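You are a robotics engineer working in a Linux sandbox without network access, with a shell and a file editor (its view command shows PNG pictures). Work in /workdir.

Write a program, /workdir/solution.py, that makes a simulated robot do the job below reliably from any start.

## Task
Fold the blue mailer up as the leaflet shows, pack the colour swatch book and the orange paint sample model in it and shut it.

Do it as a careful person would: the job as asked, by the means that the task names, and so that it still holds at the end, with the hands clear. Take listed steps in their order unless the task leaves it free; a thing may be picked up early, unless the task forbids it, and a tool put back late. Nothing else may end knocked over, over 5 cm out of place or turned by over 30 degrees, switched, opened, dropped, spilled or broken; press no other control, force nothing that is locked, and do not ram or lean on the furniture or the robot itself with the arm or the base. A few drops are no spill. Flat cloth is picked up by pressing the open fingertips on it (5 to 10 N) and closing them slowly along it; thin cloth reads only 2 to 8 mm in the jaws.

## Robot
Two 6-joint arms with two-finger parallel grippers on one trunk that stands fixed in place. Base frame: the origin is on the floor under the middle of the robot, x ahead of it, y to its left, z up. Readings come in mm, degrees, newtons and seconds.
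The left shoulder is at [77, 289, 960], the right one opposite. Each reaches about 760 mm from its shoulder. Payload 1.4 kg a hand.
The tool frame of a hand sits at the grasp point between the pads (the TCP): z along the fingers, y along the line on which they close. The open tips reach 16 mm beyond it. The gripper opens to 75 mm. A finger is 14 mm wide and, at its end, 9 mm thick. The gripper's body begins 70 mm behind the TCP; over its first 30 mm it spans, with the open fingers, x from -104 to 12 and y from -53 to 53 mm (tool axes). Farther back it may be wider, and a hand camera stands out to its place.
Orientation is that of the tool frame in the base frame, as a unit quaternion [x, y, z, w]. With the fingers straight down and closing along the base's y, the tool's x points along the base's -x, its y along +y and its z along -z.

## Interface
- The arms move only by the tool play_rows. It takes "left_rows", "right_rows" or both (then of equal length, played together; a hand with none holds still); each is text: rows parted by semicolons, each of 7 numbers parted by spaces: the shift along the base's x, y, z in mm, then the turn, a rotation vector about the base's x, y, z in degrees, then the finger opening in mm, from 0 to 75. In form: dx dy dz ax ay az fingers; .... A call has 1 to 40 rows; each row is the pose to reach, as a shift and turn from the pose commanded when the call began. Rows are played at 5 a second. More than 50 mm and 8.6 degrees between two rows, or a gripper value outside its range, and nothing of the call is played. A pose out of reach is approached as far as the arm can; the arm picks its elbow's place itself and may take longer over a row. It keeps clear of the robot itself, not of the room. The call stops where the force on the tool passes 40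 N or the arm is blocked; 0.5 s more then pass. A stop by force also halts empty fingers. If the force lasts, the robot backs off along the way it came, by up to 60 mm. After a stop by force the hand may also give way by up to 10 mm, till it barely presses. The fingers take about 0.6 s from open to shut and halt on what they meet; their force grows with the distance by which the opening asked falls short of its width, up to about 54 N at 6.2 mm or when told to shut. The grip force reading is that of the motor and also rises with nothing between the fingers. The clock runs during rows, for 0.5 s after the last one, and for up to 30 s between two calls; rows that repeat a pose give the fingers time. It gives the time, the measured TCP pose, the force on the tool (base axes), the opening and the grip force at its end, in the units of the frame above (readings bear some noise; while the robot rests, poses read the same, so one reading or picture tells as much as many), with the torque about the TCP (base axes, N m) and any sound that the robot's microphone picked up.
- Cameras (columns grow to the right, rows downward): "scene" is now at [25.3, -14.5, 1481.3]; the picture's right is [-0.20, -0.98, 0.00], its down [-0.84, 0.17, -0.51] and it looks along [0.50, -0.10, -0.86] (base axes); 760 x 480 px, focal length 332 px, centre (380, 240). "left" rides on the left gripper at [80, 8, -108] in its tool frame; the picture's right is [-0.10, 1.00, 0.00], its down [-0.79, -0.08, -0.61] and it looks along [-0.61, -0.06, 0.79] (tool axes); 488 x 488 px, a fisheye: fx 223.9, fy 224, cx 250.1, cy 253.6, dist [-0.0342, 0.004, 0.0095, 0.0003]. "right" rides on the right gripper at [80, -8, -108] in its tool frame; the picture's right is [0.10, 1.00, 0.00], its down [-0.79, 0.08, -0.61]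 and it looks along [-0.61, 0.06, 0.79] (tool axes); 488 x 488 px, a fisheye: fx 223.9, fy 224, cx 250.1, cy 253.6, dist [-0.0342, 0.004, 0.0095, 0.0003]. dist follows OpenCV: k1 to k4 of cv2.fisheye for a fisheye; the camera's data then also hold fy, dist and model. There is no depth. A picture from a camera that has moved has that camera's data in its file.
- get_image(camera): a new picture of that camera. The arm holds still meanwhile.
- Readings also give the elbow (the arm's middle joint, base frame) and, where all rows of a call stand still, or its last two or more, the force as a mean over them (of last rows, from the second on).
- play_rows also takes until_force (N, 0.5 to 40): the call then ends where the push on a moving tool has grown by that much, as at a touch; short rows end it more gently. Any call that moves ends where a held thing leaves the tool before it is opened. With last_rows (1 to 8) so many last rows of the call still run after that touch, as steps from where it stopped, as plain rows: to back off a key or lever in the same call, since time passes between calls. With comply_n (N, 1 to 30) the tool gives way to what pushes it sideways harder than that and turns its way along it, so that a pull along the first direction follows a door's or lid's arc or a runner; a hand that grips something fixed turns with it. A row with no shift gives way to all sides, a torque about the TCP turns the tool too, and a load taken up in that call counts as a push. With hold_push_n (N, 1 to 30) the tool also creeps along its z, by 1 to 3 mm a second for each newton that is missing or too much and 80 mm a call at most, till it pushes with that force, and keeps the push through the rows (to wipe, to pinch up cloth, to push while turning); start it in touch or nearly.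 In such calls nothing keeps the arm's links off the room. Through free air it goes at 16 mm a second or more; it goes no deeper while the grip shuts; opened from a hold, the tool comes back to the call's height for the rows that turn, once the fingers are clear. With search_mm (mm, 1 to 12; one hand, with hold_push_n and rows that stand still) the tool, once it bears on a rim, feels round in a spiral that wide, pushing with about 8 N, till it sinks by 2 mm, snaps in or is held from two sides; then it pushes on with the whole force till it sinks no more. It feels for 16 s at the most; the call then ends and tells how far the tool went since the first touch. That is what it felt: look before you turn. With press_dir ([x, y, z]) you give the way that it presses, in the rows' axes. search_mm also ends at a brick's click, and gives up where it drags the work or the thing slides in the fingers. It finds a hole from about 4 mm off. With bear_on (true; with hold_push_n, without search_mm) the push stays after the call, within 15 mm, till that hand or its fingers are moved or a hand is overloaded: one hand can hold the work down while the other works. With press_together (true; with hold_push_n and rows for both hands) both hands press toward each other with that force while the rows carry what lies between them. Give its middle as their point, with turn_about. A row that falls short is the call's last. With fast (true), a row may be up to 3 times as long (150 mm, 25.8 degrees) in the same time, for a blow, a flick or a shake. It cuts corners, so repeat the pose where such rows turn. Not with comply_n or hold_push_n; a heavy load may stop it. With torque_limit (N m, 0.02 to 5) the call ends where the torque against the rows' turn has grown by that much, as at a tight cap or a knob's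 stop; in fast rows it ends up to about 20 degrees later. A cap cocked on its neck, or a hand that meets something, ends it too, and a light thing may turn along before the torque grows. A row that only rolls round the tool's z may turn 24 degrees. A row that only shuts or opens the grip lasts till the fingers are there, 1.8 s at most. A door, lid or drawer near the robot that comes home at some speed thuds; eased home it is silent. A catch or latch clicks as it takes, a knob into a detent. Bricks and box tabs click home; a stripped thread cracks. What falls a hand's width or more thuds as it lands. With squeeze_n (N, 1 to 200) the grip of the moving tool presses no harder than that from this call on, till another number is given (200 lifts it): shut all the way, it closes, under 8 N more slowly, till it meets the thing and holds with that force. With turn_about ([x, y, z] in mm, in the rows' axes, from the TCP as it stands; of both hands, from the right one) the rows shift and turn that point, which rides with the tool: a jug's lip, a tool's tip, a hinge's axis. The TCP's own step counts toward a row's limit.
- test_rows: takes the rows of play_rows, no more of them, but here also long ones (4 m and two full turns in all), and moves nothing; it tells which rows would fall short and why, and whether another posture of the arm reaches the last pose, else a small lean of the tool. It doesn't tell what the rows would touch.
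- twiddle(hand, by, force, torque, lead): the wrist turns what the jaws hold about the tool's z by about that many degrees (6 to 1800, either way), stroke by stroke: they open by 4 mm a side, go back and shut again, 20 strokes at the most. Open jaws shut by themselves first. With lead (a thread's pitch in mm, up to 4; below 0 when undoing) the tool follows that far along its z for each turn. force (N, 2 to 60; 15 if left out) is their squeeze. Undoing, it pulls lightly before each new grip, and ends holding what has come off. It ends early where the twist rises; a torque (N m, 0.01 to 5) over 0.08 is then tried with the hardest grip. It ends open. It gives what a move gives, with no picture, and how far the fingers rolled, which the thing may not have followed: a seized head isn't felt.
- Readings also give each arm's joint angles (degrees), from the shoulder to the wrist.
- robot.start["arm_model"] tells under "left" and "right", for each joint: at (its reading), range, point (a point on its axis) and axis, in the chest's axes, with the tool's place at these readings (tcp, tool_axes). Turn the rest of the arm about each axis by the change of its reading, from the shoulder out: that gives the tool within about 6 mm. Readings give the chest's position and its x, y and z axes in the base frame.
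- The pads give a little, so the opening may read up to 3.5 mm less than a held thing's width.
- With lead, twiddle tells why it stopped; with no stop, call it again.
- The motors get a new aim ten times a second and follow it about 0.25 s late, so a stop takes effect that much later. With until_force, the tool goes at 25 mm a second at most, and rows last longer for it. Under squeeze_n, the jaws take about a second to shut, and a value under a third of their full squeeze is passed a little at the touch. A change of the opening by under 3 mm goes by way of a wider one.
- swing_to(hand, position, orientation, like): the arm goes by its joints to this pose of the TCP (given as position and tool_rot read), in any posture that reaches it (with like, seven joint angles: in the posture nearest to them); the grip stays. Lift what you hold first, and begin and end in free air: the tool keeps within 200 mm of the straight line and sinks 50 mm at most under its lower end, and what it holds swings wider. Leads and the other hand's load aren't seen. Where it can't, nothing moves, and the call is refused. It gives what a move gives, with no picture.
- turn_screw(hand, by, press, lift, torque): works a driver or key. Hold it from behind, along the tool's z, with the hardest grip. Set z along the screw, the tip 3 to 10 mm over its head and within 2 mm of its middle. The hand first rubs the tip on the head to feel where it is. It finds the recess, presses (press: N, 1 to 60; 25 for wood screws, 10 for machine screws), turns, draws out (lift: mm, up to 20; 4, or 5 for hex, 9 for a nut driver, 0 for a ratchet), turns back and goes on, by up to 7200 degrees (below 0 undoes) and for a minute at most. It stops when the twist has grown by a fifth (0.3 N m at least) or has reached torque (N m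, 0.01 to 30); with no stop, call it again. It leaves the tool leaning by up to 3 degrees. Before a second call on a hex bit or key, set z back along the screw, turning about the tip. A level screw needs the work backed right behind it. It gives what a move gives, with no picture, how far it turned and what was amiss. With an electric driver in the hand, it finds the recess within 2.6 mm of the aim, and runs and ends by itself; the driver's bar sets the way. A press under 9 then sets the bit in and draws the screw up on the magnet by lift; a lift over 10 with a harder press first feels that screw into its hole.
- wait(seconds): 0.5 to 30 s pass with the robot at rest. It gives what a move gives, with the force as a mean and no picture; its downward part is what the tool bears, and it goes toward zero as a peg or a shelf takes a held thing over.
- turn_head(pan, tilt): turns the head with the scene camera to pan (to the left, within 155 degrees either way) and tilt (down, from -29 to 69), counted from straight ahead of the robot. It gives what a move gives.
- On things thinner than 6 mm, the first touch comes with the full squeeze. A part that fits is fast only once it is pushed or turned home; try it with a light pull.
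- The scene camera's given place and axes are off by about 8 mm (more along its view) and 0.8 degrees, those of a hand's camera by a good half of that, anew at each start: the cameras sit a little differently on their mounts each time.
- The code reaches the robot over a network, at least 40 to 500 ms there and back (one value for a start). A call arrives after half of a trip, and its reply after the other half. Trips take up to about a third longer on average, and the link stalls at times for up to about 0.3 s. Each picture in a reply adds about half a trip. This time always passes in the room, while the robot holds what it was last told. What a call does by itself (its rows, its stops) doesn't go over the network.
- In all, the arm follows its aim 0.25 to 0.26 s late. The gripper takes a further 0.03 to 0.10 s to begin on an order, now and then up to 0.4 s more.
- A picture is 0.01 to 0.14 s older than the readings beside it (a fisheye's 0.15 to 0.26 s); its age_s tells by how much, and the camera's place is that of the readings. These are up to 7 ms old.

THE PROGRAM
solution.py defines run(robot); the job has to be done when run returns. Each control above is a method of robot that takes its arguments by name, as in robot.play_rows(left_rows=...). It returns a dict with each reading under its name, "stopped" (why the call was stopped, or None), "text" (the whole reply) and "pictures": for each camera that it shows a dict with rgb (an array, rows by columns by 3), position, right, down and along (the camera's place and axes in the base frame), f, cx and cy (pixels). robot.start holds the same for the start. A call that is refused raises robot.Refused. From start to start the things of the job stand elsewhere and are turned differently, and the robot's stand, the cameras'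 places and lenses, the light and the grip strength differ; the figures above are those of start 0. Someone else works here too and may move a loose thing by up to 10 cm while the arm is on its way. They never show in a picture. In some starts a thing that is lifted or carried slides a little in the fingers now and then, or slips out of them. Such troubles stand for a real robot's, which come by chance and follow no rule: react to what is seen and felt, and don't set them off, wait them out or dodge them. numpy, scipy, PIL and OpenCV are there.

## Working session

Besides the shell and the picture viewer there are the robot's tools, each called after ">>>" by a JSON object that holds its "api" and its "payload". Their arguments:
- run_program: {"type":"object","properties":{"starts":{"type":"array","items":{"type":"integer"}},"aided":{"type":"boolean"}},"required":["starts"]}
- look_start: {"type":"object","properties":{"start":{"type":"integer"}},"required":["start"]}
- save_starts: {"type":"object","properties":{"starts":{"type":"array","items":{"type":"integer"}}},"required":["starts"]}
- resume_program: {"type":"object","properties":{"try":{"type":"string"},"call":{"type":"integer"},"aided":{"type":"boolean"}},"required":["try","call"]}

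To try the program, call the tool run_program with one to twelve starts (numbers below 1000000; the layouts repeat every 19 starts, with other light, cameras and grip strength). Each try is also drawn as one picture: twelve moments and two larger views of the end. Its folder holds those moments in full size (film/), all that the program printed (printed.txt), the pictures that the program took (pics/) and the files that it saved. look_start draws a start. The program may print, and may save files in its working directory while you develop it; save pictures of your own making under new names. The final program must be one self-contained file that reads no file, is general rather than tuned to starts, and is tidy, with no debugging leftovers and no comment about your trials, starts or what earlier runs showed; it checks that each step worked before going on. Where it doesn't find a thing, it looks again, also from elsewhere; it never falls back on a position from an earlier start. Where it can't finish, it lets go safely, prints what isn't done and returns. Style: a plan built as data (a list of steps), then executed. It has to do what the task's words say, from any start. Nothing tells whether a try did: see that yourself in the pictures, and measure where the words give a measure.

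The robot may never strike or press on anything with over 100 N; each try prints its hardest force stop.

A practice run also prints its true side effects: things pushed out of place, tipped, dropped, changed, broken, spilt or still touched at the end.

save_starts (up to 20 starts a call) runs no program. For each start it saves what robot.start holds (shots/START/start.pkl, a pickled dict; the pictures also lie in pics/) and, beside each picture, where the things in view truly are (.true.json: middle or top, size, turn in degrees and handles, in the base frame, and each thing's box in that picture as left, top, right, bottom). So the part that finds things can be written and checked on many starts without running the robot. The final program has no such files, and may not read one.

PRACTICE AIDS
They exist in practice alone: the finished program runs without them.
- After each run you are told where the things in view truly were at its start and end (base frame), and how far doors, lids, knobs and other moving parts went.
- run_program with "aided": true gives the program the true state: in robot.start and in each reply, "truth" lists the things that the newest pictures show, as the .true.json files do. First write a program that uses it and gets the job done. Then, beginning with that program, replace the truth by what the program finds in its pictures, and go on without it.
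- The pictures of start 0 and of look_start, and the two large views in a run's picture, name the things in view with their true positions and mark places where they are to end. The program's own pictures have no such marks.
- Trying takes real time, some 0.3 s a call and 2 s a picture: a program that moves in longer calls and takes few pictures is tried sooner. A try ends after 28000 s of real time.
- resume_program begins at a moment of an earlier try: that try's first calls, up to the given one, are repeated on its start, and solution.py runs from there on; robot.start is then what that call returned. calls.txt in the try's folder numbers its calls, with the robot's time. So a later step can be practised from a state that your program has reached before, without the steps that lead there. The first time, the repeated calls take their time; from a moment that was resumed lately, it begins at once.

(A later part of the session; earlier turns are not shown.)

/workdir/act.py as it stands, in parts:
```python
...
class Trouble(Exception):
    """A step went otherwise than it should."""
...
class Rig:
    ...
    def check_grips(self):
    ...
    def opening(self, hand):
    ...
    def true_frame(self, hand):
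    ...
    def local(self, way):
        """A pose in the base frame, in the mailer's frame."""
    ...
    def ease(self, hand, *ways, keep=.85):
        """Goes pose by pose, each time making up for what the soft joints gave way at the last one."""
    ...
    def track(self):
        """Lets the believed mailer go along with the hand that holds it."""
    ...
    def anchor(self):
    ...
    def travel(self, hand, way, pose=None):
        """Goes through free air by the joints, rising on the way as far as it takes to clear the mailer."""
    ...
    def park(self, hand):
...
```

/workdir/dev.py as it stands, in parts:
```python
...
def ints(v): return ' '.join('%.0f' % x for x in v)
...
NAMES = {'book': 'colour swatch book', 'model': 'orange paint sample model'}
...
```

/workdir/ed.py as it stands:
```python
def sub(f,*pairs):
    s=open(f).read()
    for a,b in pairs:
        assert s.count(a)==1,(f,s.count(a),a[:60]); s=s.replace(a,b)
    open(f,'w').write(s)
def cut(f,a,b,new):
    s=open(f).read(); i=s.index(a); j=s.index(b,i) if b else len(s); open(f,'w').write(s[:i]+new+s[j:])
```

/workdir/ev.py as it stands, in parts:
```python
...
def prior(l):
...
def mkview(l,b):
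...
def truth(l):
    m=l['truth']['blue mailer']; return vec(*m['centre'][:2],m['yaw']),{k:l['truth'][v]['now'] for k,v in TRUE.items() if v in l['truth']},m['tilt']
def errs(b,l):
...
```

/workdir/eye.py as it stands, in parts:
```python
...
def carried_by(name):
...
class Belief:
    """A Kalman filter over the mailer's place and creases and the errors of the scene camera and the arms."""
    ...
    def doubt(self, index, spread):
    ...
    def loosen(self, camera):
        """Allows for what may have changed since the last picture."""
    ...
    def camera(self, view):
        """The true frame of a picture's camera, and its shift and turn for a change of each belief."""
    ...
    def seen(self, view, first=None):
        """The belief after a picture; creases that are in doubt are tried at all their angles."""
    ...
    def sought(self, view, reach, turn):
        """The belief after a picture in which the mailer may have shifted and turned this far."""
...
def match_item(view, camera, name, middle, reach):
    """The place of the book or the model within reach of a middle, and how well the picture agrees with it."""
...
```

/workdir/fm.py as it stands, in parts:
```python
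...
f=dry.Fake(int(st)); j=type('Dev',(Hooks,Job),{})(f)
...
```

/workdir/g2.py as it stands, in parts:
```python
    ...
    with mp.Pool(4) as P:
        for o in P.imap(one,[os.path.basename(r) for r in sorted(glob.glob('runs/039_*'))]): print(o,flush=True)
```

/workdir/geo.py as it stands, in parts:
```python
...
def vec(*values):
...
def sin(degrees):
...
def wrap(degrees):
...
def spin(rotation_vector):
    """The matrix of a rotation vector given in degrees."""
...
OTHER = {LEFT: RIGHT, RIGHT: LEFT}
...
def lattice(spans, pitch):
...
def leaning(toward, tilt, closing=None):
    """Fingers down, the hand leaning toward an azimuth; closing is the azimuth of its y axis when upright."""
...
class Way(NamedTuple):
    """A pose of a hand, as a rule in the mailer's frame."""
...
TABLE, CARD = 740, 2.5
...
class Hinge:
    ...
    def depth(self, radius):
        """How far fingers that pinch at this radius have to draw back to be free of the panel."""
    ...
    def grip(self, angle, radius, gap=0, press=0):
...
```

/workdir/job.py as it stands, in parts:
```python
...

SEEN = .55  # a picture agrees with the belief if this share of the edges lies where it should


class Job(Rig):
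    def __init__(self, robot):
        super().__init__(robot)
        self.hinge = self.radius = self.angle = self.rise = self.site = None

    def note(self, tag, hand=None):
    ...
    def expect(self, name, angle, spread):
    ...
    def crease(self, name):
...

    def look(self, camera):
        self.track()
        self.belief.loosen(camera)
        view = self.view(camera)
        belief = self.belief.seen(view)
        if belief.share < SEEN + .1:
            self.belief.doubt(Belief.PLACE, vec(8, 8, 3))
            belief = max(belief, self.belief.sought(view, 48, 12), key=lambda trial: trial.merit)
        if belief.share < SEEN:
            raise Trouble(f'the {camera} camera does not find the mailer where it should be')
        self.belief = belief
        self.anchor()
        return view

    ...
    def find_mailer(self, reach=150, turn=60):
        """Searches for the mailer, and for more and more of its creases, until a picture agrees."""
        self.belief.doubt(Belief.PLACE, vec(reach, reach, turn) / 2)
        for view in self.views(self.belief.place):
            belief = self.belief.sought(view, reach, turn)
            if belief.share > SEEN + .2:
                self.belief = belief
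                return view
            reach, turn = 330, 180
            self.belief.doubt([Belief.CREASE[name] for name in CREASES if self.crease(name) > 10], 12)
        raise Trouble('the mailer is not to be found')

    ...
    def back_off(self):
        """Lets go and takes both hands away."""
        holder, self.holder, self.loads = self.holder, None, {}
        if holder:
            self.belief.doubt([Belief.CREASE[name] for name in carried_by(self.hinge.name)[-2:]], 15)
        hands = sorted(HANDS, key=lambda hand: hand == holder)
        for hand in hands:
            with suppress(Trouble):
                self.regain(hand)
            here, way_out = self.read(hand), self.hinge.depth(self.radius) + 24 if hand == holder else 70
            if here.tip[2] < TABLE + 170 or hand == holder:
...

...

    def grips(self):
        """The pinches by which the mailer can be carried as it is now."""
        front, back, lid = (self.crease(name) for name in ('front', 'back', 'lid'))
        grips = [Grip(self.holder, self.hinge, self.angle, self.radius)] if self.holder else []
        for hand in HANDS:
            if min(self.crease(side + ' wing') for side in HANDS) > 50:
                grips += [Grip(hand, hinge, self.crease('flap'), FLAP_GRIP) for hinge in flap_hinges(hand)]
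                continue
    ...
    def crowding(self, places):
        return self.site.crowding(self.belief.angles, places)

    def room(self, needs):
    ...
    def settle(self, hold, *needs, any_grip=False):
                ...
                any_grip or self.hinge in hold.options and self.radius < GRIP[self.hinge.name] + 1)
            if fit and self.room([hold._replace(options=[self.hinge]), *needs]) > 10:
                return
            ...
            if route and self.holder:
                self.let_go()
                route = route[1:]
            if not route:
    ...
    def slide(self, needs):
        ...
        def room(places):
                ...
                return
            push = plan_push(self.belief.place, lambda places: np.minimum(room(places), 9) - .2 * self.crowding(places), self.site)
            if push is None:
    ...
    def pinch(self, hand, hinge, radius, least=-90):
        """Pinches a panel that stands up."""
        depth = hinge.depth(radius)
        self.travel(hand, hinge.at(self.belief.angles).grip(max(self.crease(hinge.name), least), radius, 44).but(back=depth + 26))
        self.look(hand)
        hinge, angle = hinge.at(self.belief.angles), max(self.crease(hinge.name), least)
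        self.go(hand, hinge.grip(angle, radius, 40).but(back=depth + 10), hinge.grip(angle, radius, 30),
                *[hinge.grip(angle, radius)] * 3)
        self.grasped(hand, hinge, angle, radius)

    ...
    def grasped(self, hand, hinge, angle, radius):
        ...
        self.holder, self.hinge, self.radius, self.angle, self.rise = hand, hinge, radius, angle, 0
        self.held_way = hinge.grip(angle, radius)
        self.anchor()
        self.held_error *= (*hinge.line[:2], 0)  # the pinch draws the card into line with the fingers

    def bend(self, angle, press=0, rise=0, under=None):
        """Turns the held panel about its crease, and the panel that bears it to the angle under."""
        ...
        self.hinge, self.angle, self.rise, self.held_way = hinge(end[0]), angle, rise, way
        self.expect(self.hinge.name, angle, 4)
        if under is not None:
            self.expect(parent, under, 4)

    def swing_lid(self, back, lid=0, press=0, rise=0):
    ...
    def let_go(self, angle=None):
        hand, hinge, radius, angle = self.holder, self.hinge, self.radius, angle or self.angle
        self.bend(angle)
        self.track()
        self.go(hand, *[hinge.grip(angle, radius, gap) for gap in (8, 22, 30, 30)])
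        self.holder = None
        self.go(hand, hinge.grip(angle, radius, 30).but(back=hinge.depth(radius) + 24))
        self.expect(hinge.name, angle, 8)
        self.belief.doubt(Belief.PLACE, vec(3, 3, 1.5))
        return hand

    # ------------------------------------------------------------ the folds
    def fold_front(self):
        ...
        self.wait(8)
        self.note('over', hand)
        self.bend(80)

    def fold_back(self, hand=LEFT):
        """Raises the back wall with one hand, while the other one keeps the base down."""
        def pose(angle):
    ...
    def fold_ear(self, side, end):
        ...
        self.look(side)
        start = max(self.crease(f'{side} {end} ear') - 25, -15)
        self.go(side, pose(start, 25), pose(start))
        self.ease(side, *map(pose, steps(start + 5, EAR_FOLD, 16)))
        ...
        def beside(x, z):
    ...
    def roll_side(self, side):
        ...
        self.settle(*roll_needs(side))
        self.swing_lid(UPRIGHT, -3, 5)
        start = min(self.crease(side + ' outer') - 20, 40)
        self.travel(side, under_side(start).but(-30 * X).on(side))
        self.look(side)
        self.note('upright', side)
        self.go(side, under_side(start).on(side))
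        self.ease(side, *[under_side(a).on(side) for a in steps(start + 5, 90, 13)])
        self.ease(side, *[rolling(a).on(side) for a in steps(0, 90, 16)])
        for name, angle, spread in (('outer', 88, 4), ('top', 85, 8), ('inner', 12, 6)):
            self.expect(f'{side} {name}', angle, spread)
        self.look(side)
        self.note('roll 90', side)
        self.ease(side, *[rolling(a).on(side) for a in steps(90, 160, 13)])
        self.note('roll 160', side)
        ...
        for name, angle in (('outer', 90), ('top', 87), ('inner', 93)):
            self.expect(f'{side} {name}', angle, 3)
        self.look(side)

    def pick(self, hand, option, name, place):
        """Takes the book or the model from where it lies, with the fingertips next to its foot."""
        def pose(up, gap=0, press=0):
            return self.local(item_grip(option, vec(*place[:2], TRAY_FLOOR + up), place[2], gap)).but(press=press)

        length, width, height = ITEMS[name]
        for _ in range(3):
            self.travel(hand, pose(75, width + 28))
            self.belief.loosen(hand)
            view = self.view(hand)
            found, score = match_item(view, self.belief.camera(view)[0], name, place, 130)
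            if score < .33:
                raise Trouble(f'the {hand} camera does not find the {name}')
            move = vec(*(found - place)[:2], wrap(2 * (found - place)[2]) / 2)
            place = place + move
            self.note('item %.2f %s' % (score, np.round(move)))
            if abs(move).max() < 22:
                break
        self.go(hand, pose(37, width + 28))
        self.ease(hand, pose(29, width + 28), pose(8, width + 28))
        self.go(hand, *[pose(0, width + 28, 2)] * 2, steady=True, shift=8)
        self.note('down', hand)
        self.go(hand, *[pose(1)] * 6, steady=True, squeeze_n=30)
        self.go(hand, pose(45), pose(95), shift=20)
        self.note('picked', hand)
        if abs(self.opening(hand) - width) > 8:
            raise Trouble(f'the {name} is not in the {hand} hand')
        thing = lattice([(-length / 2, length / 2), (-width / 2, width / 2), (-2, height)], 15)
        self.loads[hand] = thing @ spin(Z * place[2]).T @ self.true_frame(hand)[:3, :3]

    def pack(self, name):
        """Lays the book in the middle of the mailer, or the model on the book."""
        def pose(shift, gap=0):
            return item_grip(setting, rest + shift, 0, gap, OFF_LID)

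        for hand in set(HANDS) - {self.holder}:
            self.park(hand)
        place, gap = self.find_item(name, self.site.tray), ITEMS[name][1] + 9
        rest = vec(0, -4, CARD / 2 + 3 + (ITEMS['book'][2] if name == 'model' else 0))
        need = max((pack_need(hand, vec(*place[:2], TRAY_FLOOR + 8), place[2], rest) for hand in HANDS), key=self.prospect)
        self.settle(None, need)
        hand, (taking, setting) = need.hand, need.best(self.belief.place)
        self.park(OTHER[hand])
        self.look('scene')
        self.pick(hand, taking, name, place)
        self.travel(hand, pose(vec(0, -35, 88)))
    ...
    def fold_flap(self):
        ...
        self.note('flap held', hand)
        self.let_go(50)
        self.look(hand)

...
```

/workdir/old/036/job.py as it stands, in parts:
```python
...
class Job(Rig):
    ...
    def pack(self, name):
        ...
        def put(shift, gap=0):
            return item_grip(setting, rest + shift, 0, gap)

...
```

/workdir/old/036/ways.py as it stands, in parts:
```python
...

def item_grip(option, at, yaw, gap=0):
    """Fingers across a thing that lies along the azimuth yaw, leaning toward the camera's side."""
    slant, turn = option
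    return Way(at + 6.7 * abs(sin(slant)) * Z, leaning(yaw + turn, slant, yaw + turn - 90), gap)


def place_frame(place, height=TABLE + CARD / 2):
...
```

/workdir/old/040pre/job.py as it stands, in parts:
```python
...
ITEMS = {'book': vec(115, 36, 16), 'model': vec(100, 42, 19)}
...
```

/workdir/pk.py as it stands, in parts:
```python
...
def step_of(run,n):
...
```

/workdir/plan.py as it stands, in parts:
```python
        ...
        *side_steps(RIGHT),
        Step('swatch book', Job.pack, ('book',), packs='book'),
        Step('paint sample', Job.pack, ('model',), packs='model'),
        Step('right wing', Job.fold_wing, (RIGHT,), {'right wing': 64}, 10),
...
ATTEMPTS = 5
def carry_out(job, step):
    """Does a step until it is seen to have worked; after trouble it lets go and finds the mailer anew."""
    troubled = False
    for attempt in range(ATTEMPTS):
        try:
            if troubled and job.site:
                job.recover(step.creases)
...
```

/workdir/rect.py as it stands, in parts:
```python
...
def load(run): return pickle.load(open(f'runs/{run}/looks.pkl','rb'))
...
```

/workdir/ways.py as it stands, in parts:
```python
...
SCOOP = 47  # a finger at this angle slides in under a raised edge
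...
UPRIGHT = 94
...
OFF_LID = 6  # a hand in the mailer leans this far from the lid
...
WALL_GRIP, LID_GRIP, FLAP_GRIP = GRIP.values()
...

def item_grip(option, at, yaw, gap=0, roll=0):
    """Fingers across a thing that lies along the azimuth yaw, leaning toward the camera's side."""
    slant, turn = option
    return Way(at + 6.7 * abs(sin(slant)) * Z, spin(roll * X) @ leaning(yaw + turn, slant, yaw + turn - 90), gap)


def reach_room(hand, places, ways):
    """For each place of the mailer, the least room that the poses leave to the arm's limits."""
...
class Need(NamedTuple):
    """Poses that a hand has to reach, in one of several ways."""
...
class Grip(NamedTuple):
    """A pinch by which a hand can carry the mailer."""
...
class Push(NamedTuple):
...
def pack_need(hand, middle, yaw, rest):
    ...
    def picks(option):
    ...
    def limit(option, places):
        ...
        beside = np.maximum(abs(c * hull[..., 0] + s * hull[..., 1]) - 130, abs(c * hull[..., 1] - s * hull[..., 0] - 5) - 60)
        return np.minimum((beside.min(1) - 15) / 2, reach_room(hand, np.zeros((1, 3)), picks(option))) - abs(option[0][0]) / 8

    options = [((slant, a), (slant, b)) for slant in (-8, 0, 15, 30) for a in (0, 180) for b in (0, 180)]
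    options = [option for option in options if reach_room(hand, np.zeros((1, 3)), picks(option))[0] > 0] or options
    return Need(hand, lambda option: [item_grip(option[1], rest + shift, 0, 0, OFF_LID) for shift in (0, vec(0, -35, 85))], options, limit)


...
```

```bash
cd /workdir; cat > p2.py <<'E'
from ed import *
sub('job.py',
('''SEEN = .55  # a picture agrees with the belief if this share of the edges lies where it should
''','''SEEN = .55  # a picture agrees with the belief if this share of the edges lies where it should
PICK_GAP = 64
'''),
('''        self.hinge = self.radius = self.angle = self.rise = self.site = None
''','''        self.hinge = self.radius = self.angle = self.rise = self.site = self.picked_at = None
        self.rests = dict.fromkeys([*PANELS], 0)  # the angles that creases spring back to
        self.shunned = []  # places of the mailer at which the present step has failed
'''),
('''        belief = self.belief.seen(view)
        if belief.share < SEEN + .1:
            self.belief.doubt(Belief.PLACE, vec(8, 8, 3))
            belief = max(belief, self.belief.sought(view, 48, 12), key=lambda trial: trial.merit)
        if belief.share < SEEN:
''','''        belief = self.belief.seen(view)
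        if belief.share < SEEN + (.1 if camera in HANDS else .3):
            self.belief.doubt(Belief.PLACE, vec(8, 8, 3))
            if camera not in HANDS:
                self.doubt_folds()
            belief = max(belief, self.belief.sought(view, 48, 12), key=lambda trial: trial.merit + 10 * (trial is belief))
        if belief.share < SEEN + min(np.linalg.norm((belief.place - self.belief.place)[:2]) / 200, .22):
'''),
('''    def look(self, camera):
''','''    def doubt_folds(self):
        self.belief.doubt([Belief.CREASE[name] for name in CREASES if self.crease(name) > 10], 12)

    def look(self, camera):
'''),
('''            self.belief.doubt([Belief.CREASE[name] for name in CREASES if self.crease(name) > 10], 12)
        raise''','''            self.doubt_folds()
        raise'''),
('''        holder, self.holder, self.loads = self.holder, None, {}
        if holder:
''','''        for hand in list(self.loads):
            with suppress(Trouble):
                self.put_back(hand)
        holder, self.holder, self.loads = self.holder, None, {}
        if holder:
'''),
('''        front, back, lid = (self.crease(name) for name in ('front', 'back', 'lid'))
''','''        front, back, lid, flap = map(self.released, ('front', 'back', 'lid', 'flap'))
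'''),
("Grip(hand, hinge, self.crease('flap'), FLAP_GRIP)","Grip(hand, hinge, flap, FLAP_GRIP)"),
('''    def grips(self):
''','''    def released(self, name):
        """The angle that a crease will have once no hand holds it."""
        held = self.holder and name in carried_by(self.hinge.name)[-2:]
        return min(max(self.crease(name), 0), self.rests[name]) if held else self.crease(name)

    def grips(self):
'''),
('''        return self.site.crowding(self.belief.angles, places)
''','''        shunned = [(abs(places - place)[:, :2].max(1) < 40) & (abs(wrap(places - place)[:, 2]) < 16) for place in self.shunned]
        return self.site.crowding(self.belief.angles, places) + 40 * sum(shunned)
'''),
('''            if fit and self.room([hold._replace(options=[self.hinge]), *needs]) > 10:''',
 '''            if fit and not self.shunned and self.room([hold._replace(options=[self.hinge]), *needs]) > 10:'''),
('''        depth = hinge.depth(radius)
        self.travel(hand, hinge.at(self.belief.angles).grip(max(self.crease(hinge.name), least), radius, 44).but(back=depth + 26))
        self.look(hand)
        hinge, angle = hinge.at(self.belief.angles), max(self.crease(hinge.name), least)
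        self.go(hand, hinge.grip(angle, radius, 40).but(back=depth + 10), hinge.grip(angle, radius, 30),
                *[hinge.grip(angle, radius)] * 3)
''','''        depth, gap = hinge.depth(radius), 30 if hinge.name == 'front' else 48
        entry = hinge.at(self.belief.angles).grip(max(self.crease(hinge.name), least), radius, gap + 14).but(back=depth + 26)
        self.travel(hand, entry.but(-40 * Y * (hinge.name != 'front')))  # seen edge-on, a panel does not show its angle
        self.look(hand)
        hinge, angle = hinge.at(self.belief.angles), max(self.crease(hinge.name), least)
        self.go(hand, *[hinge.grip(angle, radius, gap + 14).but(back=depth + extra) for extra in (24, 10)],
                hinge.grip(angle, radius, gap), *[hinge.grip(angle, radius, opening) for opening in (20, 0, 0, 0)])
'''),
('''        self.held_way = hinge.grip(angle, radius)
        self.anchor()
''','''        self.held_way = hinge.grip(angle, radius)
        for name in carried_by(hinge.name)[-2:]:
            self.rests[name] = max(self.rests[name], self.crease(name))
        self.anchor()
'''),
('''        self.expect(self.hinge.name, angle, 4)
        if under is not None:
            self.expect(parent, under, 4)
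''','''        for name, value in ((self.hinge.name, angle), (parent, under)):
            if value is not None:
                self.expect(name, value, 4)
                self.rests[name] = max(self.rests[name], .6 * value)
'''),
('''        hand, hinge, radius, angle = self.holder, self.hinge, self.radius, angle or self.angle
        self.bend(angle)
        self.track()
''','''        name = self.hinge.name
        angle = angle or max(self.released(name), SCOOP * (name == 'front'))
        self.bend(angle, under=self.released('back') if name == 'lid' else None)
        self.track()
        hand, hinge, radius = self.holder, self.hinge, self.radius
'''),
('''        self.expect(hinge.name, angle, 8)
        self.belief.doubt(Belief.PLACE, vec(3, 3, 1.5))
        return hand
''','''        self.expect(name, angle, 8)
        self.belief.doubt(Belief.PLACE, vec(3, 3, 1.5))
'''),
('''        self.note('over', hand)
        self.bend(80)
''','''        self.note('over', hand)
        self.bend(80)
        for side in HANDS:  # the ears have met the table
            self.expect(f'{side} front ear', -10, 4)
'''),
("        start = max(self.crease(f'{side} {end} ear') - 25, -15)\n","        start = min(self.crease(f'{side} {end} ear') - 15, max(self.crease(f'{side} {end} ear') - 25, -15))\n"),
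('''        self.swing_lid(UPRIGHT, -3, 5)
        start''','''        self.swing_lid(89, -2, 5)
        start'''),
('''        for name, angle, spread in (('outer', 88, 4), ('top', 85, 8), ('inner', 12, 6)):
            self.expect(f'{side} {name}', angle, spread)
        self.look(side)
        self.note('roll 90', side)
''','''        self.swing_lid(UPRIGHT, -3, 5)
        for name, angle, spread in (('outer', 88, 8), ('top', 85, 8), ('inner', 12, 6)):
            self.expect(f'{side} {name}', angle, spread)
        self.look(side)
        self.note('roll 90', side)
        if self.crease(side + ' outer') < 68:
            raise Trouble(f'the {side} wall has slipped off the finger')
'''),
('''            self.expect(f'{side} {name}', angle, 3)
        self.look(side)
''','''            self.expect(f'{side} {name}', angle, 3 if 'click' in self.heard else 16)
        self.look(side)
'''),
("        self.let_go(50)\n","        self.let_go()\n"))
cut('job.py','    def pick(self, hand','    def pack(self','''    def pick(self, hand, option, name, place):
        """Takes the book or the model from where it lies, the fingertips next to its foot and clear of the tray's rim."""
        def pose(up, gap=0, aside=5):
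            across = spin(Z * place[2]) @ Y
            at = vec(*place[:2], TRAY_FLOOR + up) + across * np.copysign(1, across[:2] @ (self.site.tray - place[:2])) * aside
            return item_grip(option, at, place[2], gap)

        (length, width, height), best = ITEMS[name], .3
        for aside in (5, 55, -45):  # a glint on the thing moves with the camera
            self.travel(hand, pose(75, PICK_GAP, aside), np.eye(4))
            self.belief.loosen(hand)
            view = self.view(hand)
            found, score = match_item(view, self.belief.camera(view)[0], name, place, 130)
            move = vec(*(found - place)[:2], wrap(2 * (found - place)[2]) / 2)
            self.note('item %.2f %s' % (score, np.round(move)))
            if score > best:
                place, best = place + move, min(score, .55)
                if score > .62 and abs(move).max() < 22:
                    break
        if best == .3:
            raise Trouble(f'the {hand} camera does not find the {name}')
        self.picked_at = pose(2)
        self.go(hand, *[self.local(pose(up, PICK_GAP)) for up in (70, 37)])
        self.ease(hand, *[self.local(pose(up, PICK_GAP)) for up in (29, 22, 8)])
        self.go(hand, *[self.local(pose(0, PICK_GAP)).but(press=2)] * 2, steady=True, shift=8)
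        self.note('down', hand)
        self.go(hand, *[self.local(pose(1))] * 6, steady=True, squeeze_n=30)
        if abs(self.opening(hand) - width) > 8:
            raise Trouble(f'the {name} is not in the {hand} hand')
        thing = lattice([(-length / 2, length / 2), (-width / 2, width / 2), (-2, height)], 15)
        self.loads[hand] = thing @ spin(Z * place[2]).T @ self.true_frame(hand)[:3, :3]
        self.go(hand, *[self.local(pose(up)) for up in (45, 95)], shift=20)
        self.note('picked', hand)

    def put_back(self, hand):
        """Sets a carried thing down where it was taken from."""
        self.check_grips()
        self.travel(hand, self.picked_at.but(90 * Z), np.eye(4))
        self.go(hand, self.local(self.picked_at.but(30 * Z)))
        self.ease(hand, *[self.local(self.picked_at.but(up * Z)) for up in (20, 0)])
        del self.loads[hand]
        self.go(hand, *[self.local(self.picked_at.but(up * Z, gap=PICK_GAP - 8)) for up in (0, 0, 0, 70)], steady=True, squeeze_n=200)

''')
sub('plan.py',
('''    troubled = False
    for attempt in range(ATTEMPTS):
        try:
''','''    troubled, job.shunned = False, []
    for attempt in range(ATTEMPTS):
        try:
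'''),
('''            troubled = False
            step.action''','''            if attempt > 1:
                job.shunned.append(job.belief.place)
            troubled = False
            step.action'''))
E
python3 p2.py; export OMP_NUM_THREADS=1 OPENBLAS_NUM_THREADS=1; cat > g5.py <<'E'
"""item scores in the logged pictures"""
from ev import *
for run in sorted(glob.glob('runs/040_*')+glob.glob('runs/039_*')):
    run=run[5:]; out=[]
    for l in load(run):
        st=step_of(run,l['n'])
        if st in ('swatch book','paint sample') and 'post' not in l and len(out)<5:
            name='book' if 'book' in st else 'model'; t=l['truth'][NAMES[name]]
            if t['centre'][2]>760 or np.linalg.norm(np.subtract(t['centre'][:2],l['truth']['blue mailer']['centre'][:2]))<60: continue
            b=prior(l); v=mkview(l,b); p,s=match_item(v,b.camera(v)[0],name,vec(*t['centre'][:2]),130 if l['cam']!='scene' else 160)
            out.append(f"{l['n']}{l['cam'][0]}{name[0]} {s:.2f}[{ints(p[:2]-t['centre'][:2])}]")
    print(run,*out)
E
timeout 500 python3 g5.py
```

```text
039_start57
039_start58
039_start61
039_start62
039_start63
039_start64
039_start65
039_start66
039_start67
039_start69
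039_start74
039_start75
040_start101 383sb 0.81[-6 6] 391rb 0.55[-4 -1] 411sm 0.62[-4 2] 414rm 0.62[-4 -11]
040_start103 328sb 0.85[-6 2] 335lb 0.85[-4 -6] 360sm 0.72[-6 0] 371rm 0.70[-10 2]
040_start106
040_start108
040_start109 391sb 0.81[-2 11] 398lb 0.77[8 -3] 418sm 0.74[2 10] 421sm 0.73[2 8] 425sm 0.73[2 10]
040_start110
040_start111 367sb 0.81[4 9] 374rb 0.20[79 -2] 375sb 0.68[6 9] 383sb 0.81[4 9] 385sb 0.83[6 6]
040_start112 377sb 0.85[-10 0] 384rb 0.80[-9 -6] 404sm 0.69[-8 -4] 407rm 0.70[-9 -6]
040_start95 328sb 0.83[-6 8] 335rb 0.21[68 10] 336sb 0.69[-6 8] 344sb 0.85[-7 8] 346sb 0.83[-6 12]
040_start96
040_start97
040_start98 389sb 0.86[4 2] 397rb 0.78[5 -4] 405sb 0.87[4 2] 415sb 0.87[4 2] 417sb 0.86[4 0]
```

```bash
cd /workdir; export OMP_NUM_THREADS=1 OPENBLAS_NUM_THREADS=1; sed -i 's/if score > .62 and/if score > .6 and/; s/- .2 \* self.crowding(places), self.site)/- .3 * self.crowding(places), self.site)/' job.py; timeout 570 python3 dry.py 2 3 8 11 13 14 15 16 0 1 2>&1 | cut -c1-260
```

```text
2 dry 396 calls 989 s
3 dry 413 calls 1046 s
8 dry 390 calls 953 s
11 dry 395 calls 988 s
13 dry 396 calls 975 s
14 dry 387 calls 966 s
15 dry 407 calls 1010 s
TROUBLE ['pack:568', 'settle:179']
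FAILED RuntimeError(Trouble('there is no place at which the hands reach the work')) ['main:122', 'whole:117', 'carry_out:52', 'action:114']
16 dry 297 calls 689 s
0 dry 383 calls 950 s
1 dry 387 calls 954 s
```

```bash
cd /workdir; export OMP_NUM_THREADS=1 OPENBLAS_NUM_THREADS=1; V=1 timeout 570 python3 dry.py 16 2>&1 | cut -c1-200 | tail -8; python3 - <<'E'
from dev import *
import json
for k in range(19):
    T={t['name']:t for t in json.load(open(f'shots/{k}/pics/000_scene.true.json'))['things']}
    out=f'{k}'
    for n,N in NAMES.items():
        if N not in T: continue
        t=T[N]; m=vec(*t['centre'][:2],TRAY_FLOOR+8); out+=f' {n}[{ints(m[:2])} {t["yaw"]:.0f}]'
        for h in HANDS:
            r=[(reach_room(h,np.zeros((1,3)),[item_grip((s,a),m+(up-TABLE)*Z,t['yaw']) for up in (-4,70)])[0]-abs(s)/8,s,a) for s in (-8,0,15,30) for a in (0,180)]; out+=' %s%.0f(%d,%d)'%(h[0],*max(r))
    print(out)
E
```

```text
  station [397.1 131.6 -69.7] 15 [0]
  station [382.  131.5 -69.7] 16 [0]
  station [381.9 131.4 -69.6] 19 [0, None, np.int64(5)]
  station [381.8 131.4 -69.5] 17 [0, None]
  station [381.8 131.4 -69.5] -69 [None]
TROUBLE ['pack:568', 'settle:179']
FAILED RuntimeError(Trouble('there is no place at which the hands reach the work')) ['main:122', 'whole:117', 'carry_out:52', 'action:114']
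16 dry 297 calls 689 s
0 book[445 -289 86] l-198(30,0) r36(0,180) model[521 -292 91] l-287(30,0) r25(0,180)
1 book[315 -129 47] l18(-8,180) r30(-8,180) model[373 -179 52] l-55(30,0) r42(15,180)
2 book[461 -184 -60] l-40(30,180) r34(15,180) model[396 -224 -55] l-29(30,180) r44(15,180)
3 book[502 -52 -116] l-59(-8,0) r31(30,0) model[433 -22 -111] l20(30,180) r42(30,0)
4 book[567 -295 -179] l-383(30,0) r35(30,0) model[562 -219 -174] l-266(30,0) r35(30,0)
5 book[508 -290 -148] l-406(-8,180) r46(30,0) model[466 -227 -143] l-261(0,180) r53(30,0)
6 book[475 -227 -91] l-143(30,180) r32(15,0) model[399 -228 -86] l-55(30,180) r40(0,0)
7 book[551 -155 -147] l-236(30,0) r33(30,0) model[508 -93 -142] l-114(-8,180) r38(30,0)
8 book[315 -107 8] l11(0,180) r24(-8,180) model[328 -182 13] l-30(30,180) r29(-8,180)
9 book[508 -80 168] l3(30,0) r32(30,0) model[521 -5 173] l19(30,0) r17(30,0)
10 book[530 -186 -82] l-147(30,180) r19(0,180) model[455 -199 -77] l-65(30,180) r34(0,0)
11 book[416 -222 142] l-50(30,0) r47(15,0) model[460 -160 147] l-11(30,0) r45(30,0)
12 book[487 -173 144] l-55(30,0) r40(30,0) model[529 -110 149] l-32(30,0) r25(30,0)
13 book[466 -165 -146] l-159(-8,180) r52(30,0) model[422 -103 -141] l-42(0,180) r44(30,0)
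14 book[502 -77 -67] l7(30,180) r14(0,180) model[434 -110 -62] l21(30,180) r32(0,0)
15 book[269 -11 104] l22(0,0) r17(30,180) model[342 11 109] l42(15,0) r43(30,180)
16 book[533 -203 93] l-180(30,0) r20(0,0) model[609 -196 98] l-272(30,0) r-69(0,0)
17 book[385 -326 168] l-231(30,0) r39(0,0) model[398 -251 173] l-127(30,0) r37(0,0)
18 book[522 -256 -155] l-339(30,0) r44(30,0) model[487 -188 -150] l-205(-8,180) r49(30,0)
```

```bash
cd /workdir; cat > p3.py <<'E'
from ed import *
sub('ways.py',
('''def item_grip(option, at, yaw, gap=0, roll=0):
    """Fingers across a thing that lies along the azimuth yaw, leaning toward the camera's side."""
    slant, turn = option
    return Way(at + 6.7 * abs(sin(slant)) * Z, spin(roll * X) @ leaning(yaw + turn, slant, yaw + turn - 90), gap)
''','''def item_grip(option, at, yaw, gap=0):
    """Fingers across a thing that lies along the azimuth yaw, leaning toward the camera's side and across the thing."""
    slant, turn, roll = option
    axes = spin(Z * yaw) @ spin(roll * X) @ leaning(turn, slant, turn - 90)
    return Way(at + (6.7 * abs(sin(slant)) + max(gap, 40) / 2 * abs(sin(roll))) * Z, axes, gap)
'''),
('''    options = [((slant, a), (slant, b)) for slant in (-8, 0, 15, 30) for a in (0, 180) for b in (0, 180)]
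    options = [option for option in options if reach_room(hand, np.zeros((1, 3)), picks(option))[0] > 0] or options
    return Need(hand, lambda option: [item_grip(option[1], rest + shift, 0, 0, OFF_LID) for shift in (0, vec(0, -35, 85))], options, limit)
''','''    options = [((slant, a, roll), (slant, b, OFF_LID))
               for slant in (-8, 0, 15, 30) for a in (0, 180) for b in (0, 180) for roll in (0, 8, -8, 14, -14, 20, -20)]
    options.sort(key=lambda option: (reach_room(hand, np.zeros((1, 3)), picks(option))[0] < 3, abs(option[0][2])))
    return Need(hand, lambda option: [item_grip(option[1], rest + shift, 0) for shift in (0, vec(0, -35, 85))], options[:12], limit)
'''),
("reach_room(hand, np.zeros((1, 3)), picks(option))) - abs(option[0][0]) / 8","reach_room(hand, np.zeros((1, 3)), picks(option)))\n        return np.minimum(room, 20) - abs(option[0][0]) / 8 - abs(option[0][2]) / 2"),
("        return np.minimum((beside.min(1) - 15) / 2,","        room = np.minimum((beside.min(1) - 15) / 2,"))
sub('job.py',("item_grip(setting, rest + shift, 0, gap, OFF_LID)","item_grip(setting, rest + shift, 0, gap)"),
("rest = vec(0, -4, CARD / 2 + 3 + ","rest = vec(0, -4, CARD / 2 + 1 + "),
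("        self.park(OTHER[hand])\n        self.look('scene')\n        self.pick(","        self.note('station %s %s %s' % (hand, taking, setting))\n        self.park(OTHER[hand])\n        self.look('scene')\n        self.pick("))
E
python3 p3.py; export OMP_NUM_THREADS=1 OPENBLAS_NUM_THREADS=1; V=1 timeout 570 python3 dry.py 16 14 9 2>&1 | cut -c1-200 | grep -E 'right|left|dry|nudged|FAIL'
```

```text
  station push Push(point=array([185., -47.,   0.]), azimuth=90, length=110) left (-20, -12, 0) 13 -> [421.7 120.6 -60.1]
  station push Push(point=array([185., -47.,   0.]), azimuth=90, length=110) left (-38, 0, 0) 8 -> [457.6 146.9 -40.2]
  station right (15, 180, 0) (15, 0, 6)
  station right (15, 180, -14) (15, 0, 6)
16 dry 402 calls 1004 s
  station left (30, 180, 8) (30, 180, 6)
  station left (30, 180, 0) (30, 180, 6)
  nudged {'tight pick:524': -9, 'pack:573 pick:524': 14}
14 dry 389 calls 970 s
  station right (15, 0, 0) (15, 0, 6)
  station left (30, 0, 0) (30, 180, 6)
9 dry 396 calls 993 s
```

>>> {"api": "run_program", "payload": {"starts": [95,96,97,98,103,104,106,107,108,109,110,111], "aided": true}}

```text
start 95: the program ran to its end; ended at 1429 s after 716 calls; force stops 0; side effects: none; picture: runs/041_start95/film.png
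truly, at the start (base frame, mm): blue mailer middle [473.0, 72.0, 741.0], turned -33.0 degrees; colour swatch book middle [445.0, -289.0, 752.0], turned 86.0 degrees; blue mailer inside top [475.0, 75.0, 743.0], turned -33.0 degrees; orange paint sample model middle [521.0, -292.0, 753.0], turned 91.0 degrees; blue mailer left lid wing middle [478.0, 262.0, 741.0], turned to 0.0 degrees (shut 90.0, open 0.0); blue mailer left back ear middle [427.0, 198.0, 741.0], turned to 0.0 degrees (shut 90.0, open 0.0); blue mailer left inner wall middle [317.0, 173.0, 741.0], turned to -0.0 degrees (shut 90.0, open 0.0); blue mailer tuck flap middle [603.0, 273.0, 741.0], turned to -0.0 degrees (shut 90.0, open 0.0); blue mailer left wall top middle [345.0, 155.0, 741.0], turned to -0.0 degrees (shut 90.0, open 0.0); white sample tray middle [481.0, -291.0, 745.0], turned 88.0 degrees; blue mailer lid middle [561.0, 208.0, 741.0], turned to -0.0 degrees (shut 90.0, open 0.0); blue mailer left outer wall middle [373.0, 137.0, 741.0], turned to -0.0 degrees (shut 90.0, open 0.0); blue mailer back wall middle [518.0, 141.0, 741.0], turned to -0.0 degrees (shut 90.0, open 0.0)
truly, at the end (base frame, mm): blue mailer middle [425.0, 86.0, 741.0], turned -40.0 degrees; blue mailer inside top [427.0, 89.0, 743.0], turned -40.0 degrees; orange paint sample model middle [423.0, 84.0, 768.0], turned -39.0 degrees; blue mailer left lid wing middle [373.0, 147.0, 843.0], turned to 85.7 degrees (shut 90.0, open 0.0); blue mailer left wall top middle [359.0, 141.0, 803.0], turned to 86.3 degrees (shut 90.0, open 0.0); white sample tray middle [477.0, -290.0, 745.0], turned 88.0 degrees; blue mailer left outer wall middle [357.0, 143.0, 772.0], turned to 89.5 degrees (shut 90.0, open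 0.0); blue mailer left inner wall middle [362.0, 139.0, 773.0], turned to 93.0 degrees (shut 90.0, open 0.0); blue mailer left front ear middle [339.0, 117.0, 772.0], turned to 89.4 degrees (shut 90.0, open 0.0); blue mailer lid middle [447.0, 113.0, 850.0], turned to 17.2 degrees (shut 90.0, open 0.0); blue mailer tuck flap middle [419.0, 80.0, 896.0], turned to 72.6 degrees (shut 90.0, open 0.0); blue mailer back wall middle [457.0, 125.0, 772.0], turned to 91.3 degrees (shut 90.0, open 0.0); blue mailer front wall middle [390.0, 45.0, 772.0], turned to 85.4 degrees (shut 90.0, open 0.0); blue mailer right lid wing middle [492.0, 47.0, 843.0], turned to 89.9 degrees (shut 90.0, open 0.0); blue mailer right wall top middle [490.0, 32.0, 803.0], turned to 82.1 degrees (shut 90.0, open 0.0)
truly, parts that move: blue mailer left lid wing turns from 90 (shut) to 0 (open) degrees: 0 at the start, -0.5 to 145.7 on the way, 85.7 at the end; blue mailer left back ear turns from 90 (shut) to 0 (open) degrees: 0 at the start, -1.2 to 145.9 on the way, 89.4 at the end; blue mailer left inner wall turns from 90 (shut) to 0 (open) degrees: -0 at the start, -0 to 107.7 on the way, 93 at the end; blue mailer tuck flap turns from 90 (shut) to 0 (open) degrees: -0 at the start, -4.5 to 125.9 on the way, 72.6 at the end; blue mailer left wall top turns from 90 (shut) to 0 (open) degrees: -0 at the start, -0 to 98 on the way, 86.3 at the end; blue mailer lid turns from 90 (shut) to 0 (open) degrees: -0 at the start, -4.5 to 32.7 on the way, 17.2 at the end; blue mailer left outer wall turns from 90 (shut) to 0 (open) degrees: -0 at the start, -0 to 90.5 on the way, 89.5 at the end; blue mailer back wall turns from 90 (shut) to 0 (open) degrees: -0 at the start, -0.1 to 139.7 on the way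, 91.3 at the end

start 96: the program ran to its end; ended at 969 s after 511 calls; force stops 0; side effects: none; picture: runs/041_start96/film.png
truly, at the start (base frame, mm): blue mailer middle [414.0, 288.0, 741.0], turned 150.0 degrees; colour swatch book middle [315.0, -129.0, 752.0], turned 47.0 degrees; blue mailer inside top [412.0, 285.0, 743.0], turned 150.0 degrees; orange paint sample model middle [373.0, -179.0, 753.0], turned 52.0 degrees; blue mailer back wall middle [373.0, 217.0, 741.0], turned to -0.0 degrees (shut 90.0, open 0.0); blue mailer right back ear middle [281.0, 272.0, 741.0], turned to 0.0 degrees (shut 90.0, open 0.0); blue mailer lid middle [333.0, 147.0, 741.0], turned to -0.0 degrees (shut 90.0, open 0.0); blue mailer right lid wing middle [247.0, 197.0, 741.0], turned to 0.0 degrees (shut 90.0, open 0.0); blue mailer right outer wall middle [311.0, 348.0, 741.0], turned to -0.0 degrees (shut 90.0, open 0.0); blue mailer right wall top middle [282.0, 364.0, 741.0], turned to -0.0 degrees (shut 90.0, open 0.0); blue mailer tuck flap middle [295.0, 81.0, 741.0], turned to -0.0 degrees (shut 90.0, open 0.0); blue mailer left back ear middle [467.0, 165.0, 741.0], turned to 0.0 degrees (shut 90.0, open 0.0); blue mailer left lid wing middle [420.0, 98.0, 741.0], turned to 0.0 degrees (shut 90.0, open 0.0); blue mailer right inner wall middle [253.0, 381.0, 741.0], turned to -0.0 degrees (shut 90.0, open 0.0); blue mailer front wall middle [455.0, 359.0, 741.0], turned to 0.0 degrees (shut 90.0, open 0.0); blue mailer right front ear middle [361.0, 412.0, 741.0], turned to -0.0 degrees (shut 90.0, open 0.0)
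truly, at the end (base frame, mm): blue mailer middle [433.0, 61.0, 741.0], turned -135.0 degrees; orange paint sample model middle [437.0, 71.0, 768.0], turned 44.0 degrees; white sample tray middle [339.0, -149.0, 745.0], turned 49.0 degrees; blue mailer front wall middle [395.0, 99.0, 772.0], turned to 85.9 degrees (shut 90.0, open 0.0); blue mailer tuck flap middle [399.0, 96.0, 771.0], turned to 88.1 degrees (shut 90.0, open 0.0); blue mailer left wall top middle [494.0, 121.0, 803.0], turned to 84.6 degrees (shut 90.0, open 0.0); blue mailer left lid wing middle [489.0, 114.0, 778.0], turned to 89.0 degrees (shut 90.0, open 0.0); blue mailer left outer wall middle [496.0, 123.0, 772.0], turned to 89.6 degrees (shut 90.0, open 0.0); blue mailer left inner wall middle [491.0, 118.0, 773.0], turned to 94.7 degrees (shut 90.0, open 0.0); blue mailer lid middle [433.0, 61.0, 800.0], turned to 91.4 degrees (shut 90.0, open 0.0); blue mailer right wall top middle [373.0, 1.0, 803.0], turned to 82.3 degrees (shut 90.0, open 0.0); blue mailer right lid wing middle [379.0, 6.0, 778.0], turned to 89.0 degrees (shut 90.0, open 0.0); blue mailer right inner wall middle [375.0, 4.0, 774.0], turned to 96.9 degrees (shut 90.0, open 0.0); blue mailer right outer wall middle [370.0, -1.0, 772.0], turned to 89.6 degrees (shut 90.0, open 0.0)
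truly, parts that move: blue mailer back wall turns from 90 (shut) to 0 (open) degrees: -0 at the start, -0 to 140.3 on the way, 91.3 at the end; blue mailer right back ear turns from 90 (shut) to 0 (open) degrees: 0 at the start, -8.5 to 153.4 on the way, 89.5 at the end; blue mailer lid turns from 90 (shut) to 0 (open) degrees: -0 at the start, -1.4 to 91.4 on the way, 91.4 at the end; blue mailer right lid wing turns from 90 (shut) to 0 (open) degrees: 0 at the start, 0 to 149.5 on the way, 89 at the end; blue mailer right outer wall turns from 90 (shut) to 0 (open) degrees: -0 at the start, -0 to 90.5 on the way, 89.6 at the end; blue mailer right wall top turns from 90 (shut) to 0 (open) degrees: -0 at the start, -0.1 to 98 on the way, 82.3 at the end; blue mailer tuck flap turns from 90 (shut) to 0 (open) degrees: -0 at the start, -0.2 to 125.8 on the way, 88.1 at the end; blue mailer left back ear turns from 90 (shut) to 0 (open) degrees: 0 at the start, -1.1 to 142.7 on the way, 89.4 at the end

start 97: the program ran to its end; ended at 1189 s after 630 calls; force stops 0; side effects: none; picture: runs/041_start97/film.png
truly, at the start (base frame, mm): blue mailer middle [333.0, 200.0, 741.0], turned -67.0 degrees; colour swatch book middle [461.0, -184.0, 752.0], turned -60.0 degrees; blue mailer inside top [337.0, 202.0, 743.0], turned -67.0 degrees; orange paint sample model middle [396.0, -224.0, 753.0], turned -55.0 degrees; blue mailer front wall middle [258.0, 168.0, 741.0], turned to 0.0 degrees (shut 90.0, open 0.0); blue mailer left front ear middle [217.0, 268.0, 741.0], turned to -0.0 degrees (shut 90.0, open 0.0); blue mailer left outer wall middle [286.0, 310.0, 741.0], turned to -0.0 degrees (shut 90.0, open 0.0); blue mailer right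 front ear middle [301.0, 70.0, 741.0], turned to -0.0 degrees (shut 90.0, open 0.0); blue mailer back wall middle [409.0, 233.0, 741.0], turned to -0.0 degrees (shut 90.0, open 0.0); blue mailer right outer wall middle [379.0, 91.0, 741.0], turned to -0.0 degrees (shut 90.0, open 0.0); blue mailer left wall top middle [273.0, 341.0, 741.0], turned to -0.0 degrees (shut 90.0, open 0.0); blue mailer left back ear middle [365.0, 331.0, 741.0], turned to 0.0 degrees (shut 90.0, open 0.0); blue mailer right wall top middle [393.0, 60.0, 741.0], turned to -0.0 degrees (shut 90.0, open 0.0); blue mailer left inner wall middle [260.0, 371.0, 741.0], turned to -0.0 degrees (shut 90.0, open 0.0); blue mailer right back ear middle [449.0, 133.0, 741.0], turned to 0.0 degrees (shut 90.0, open 0.0); blue mailer right inner wall middle [406.0, 29.0, 741.0], turned to -0.0 degrees (shut 90.0, open 0.0)
truly, at the end (base frame, mm): blue mailer middle [488.0, -63.0, 741.0], turned -154.0 degrees; orange paint sample model middle [497.0, -95.0, 761.0], turned -158.0 degrees; white sample tray middle [460.0, -234.0, 745.0], turned -62.0 degrees; blue mailer right lid wing middle [420.0, -101.0, 832.0], turned to 88.7 degrees (shut 90.0, open 0.0); blue mailer right wall top middle [412.0, -101.0, 803.0], turned to 82.2 degrees (shut 90.0, open 0.0); blue mailer right outer wall middle [409.0, -102.0, 772.0], turned to 89.6 degrees (shut 90.0, open 0.0); blue mailer right inner wall middle [415.0, -99.0, 774.0], turned to 97.0 degrees (shut 90.0, open 0.0); blue mailer right front ear middle [397.0, -72.0, 773.0], turned to 89.4 degrees (shut 90.0, open 0.0); blue mailer lid middle [498.0, -83.0, 844.0], turned to 32.3 degrees (shut 90.0, open 0.0); blue mailer back wall middle [511.0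, -109.0, 772.0], turned to 91.3 degrees (shut 90.0, open 0.0); blue mailer tuck flap middle [475.0, -36.0, 877.0], turned to 74.5 degrees (shut 90.0, open 0.0); blue mailer front wall middle [463.0, -14.0, 771.0], turned to 82.7 degrees (shut 90.0, open 0.0)
truly, parts that move: blue mailer front wall turns from 90 (shut) to 0 (open) degrees: 0 at the start, 0 to 147.8 on the way, 82.7 at the end; blue mailer left front ear turns from 90 (shut) to 0 (open) degrees: -0 at the start, -26.9 to 144.4 on the way, 89.6 at the end; blue mailer left outer wall turns from 90 (shut) to 0 (open) degrees: -0 at the start, -0 to 90.4 on the way, 89.5 at the end; blue mailer right front ear turns from 90 (shut) to 0 (open) degrees: -0 at the start, -26.9 to 144.3 on the way, 89.4 at the end; blue mailer back wall turns from 90 (shut) to 0 (open) degrees: -0 at the start, -0.3 to 139.8 on the way, 91.3 at the end; blue mailer right outer wall turns from 90 (shut) to 0 (open) degrees: -0 at the start, -0 to 90.4 on the way, 89.6 at the end; blue mailer left wall top turns from 90 (shut) to 0 (open) degrees: -0 at the start, -0.2 to 98.3 on the way, 84.2 at the end; blue mailer left back ear turns from 90 (shut) to 0 (open) degrees: 0 at the start, -1.2 to 145.4 on the way, 89.4 at the end

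start 98: the program ran to its end; ended at 1188 s after 550 calls; force stops 0; side effects: none; picture: runs/041_start98/film.png
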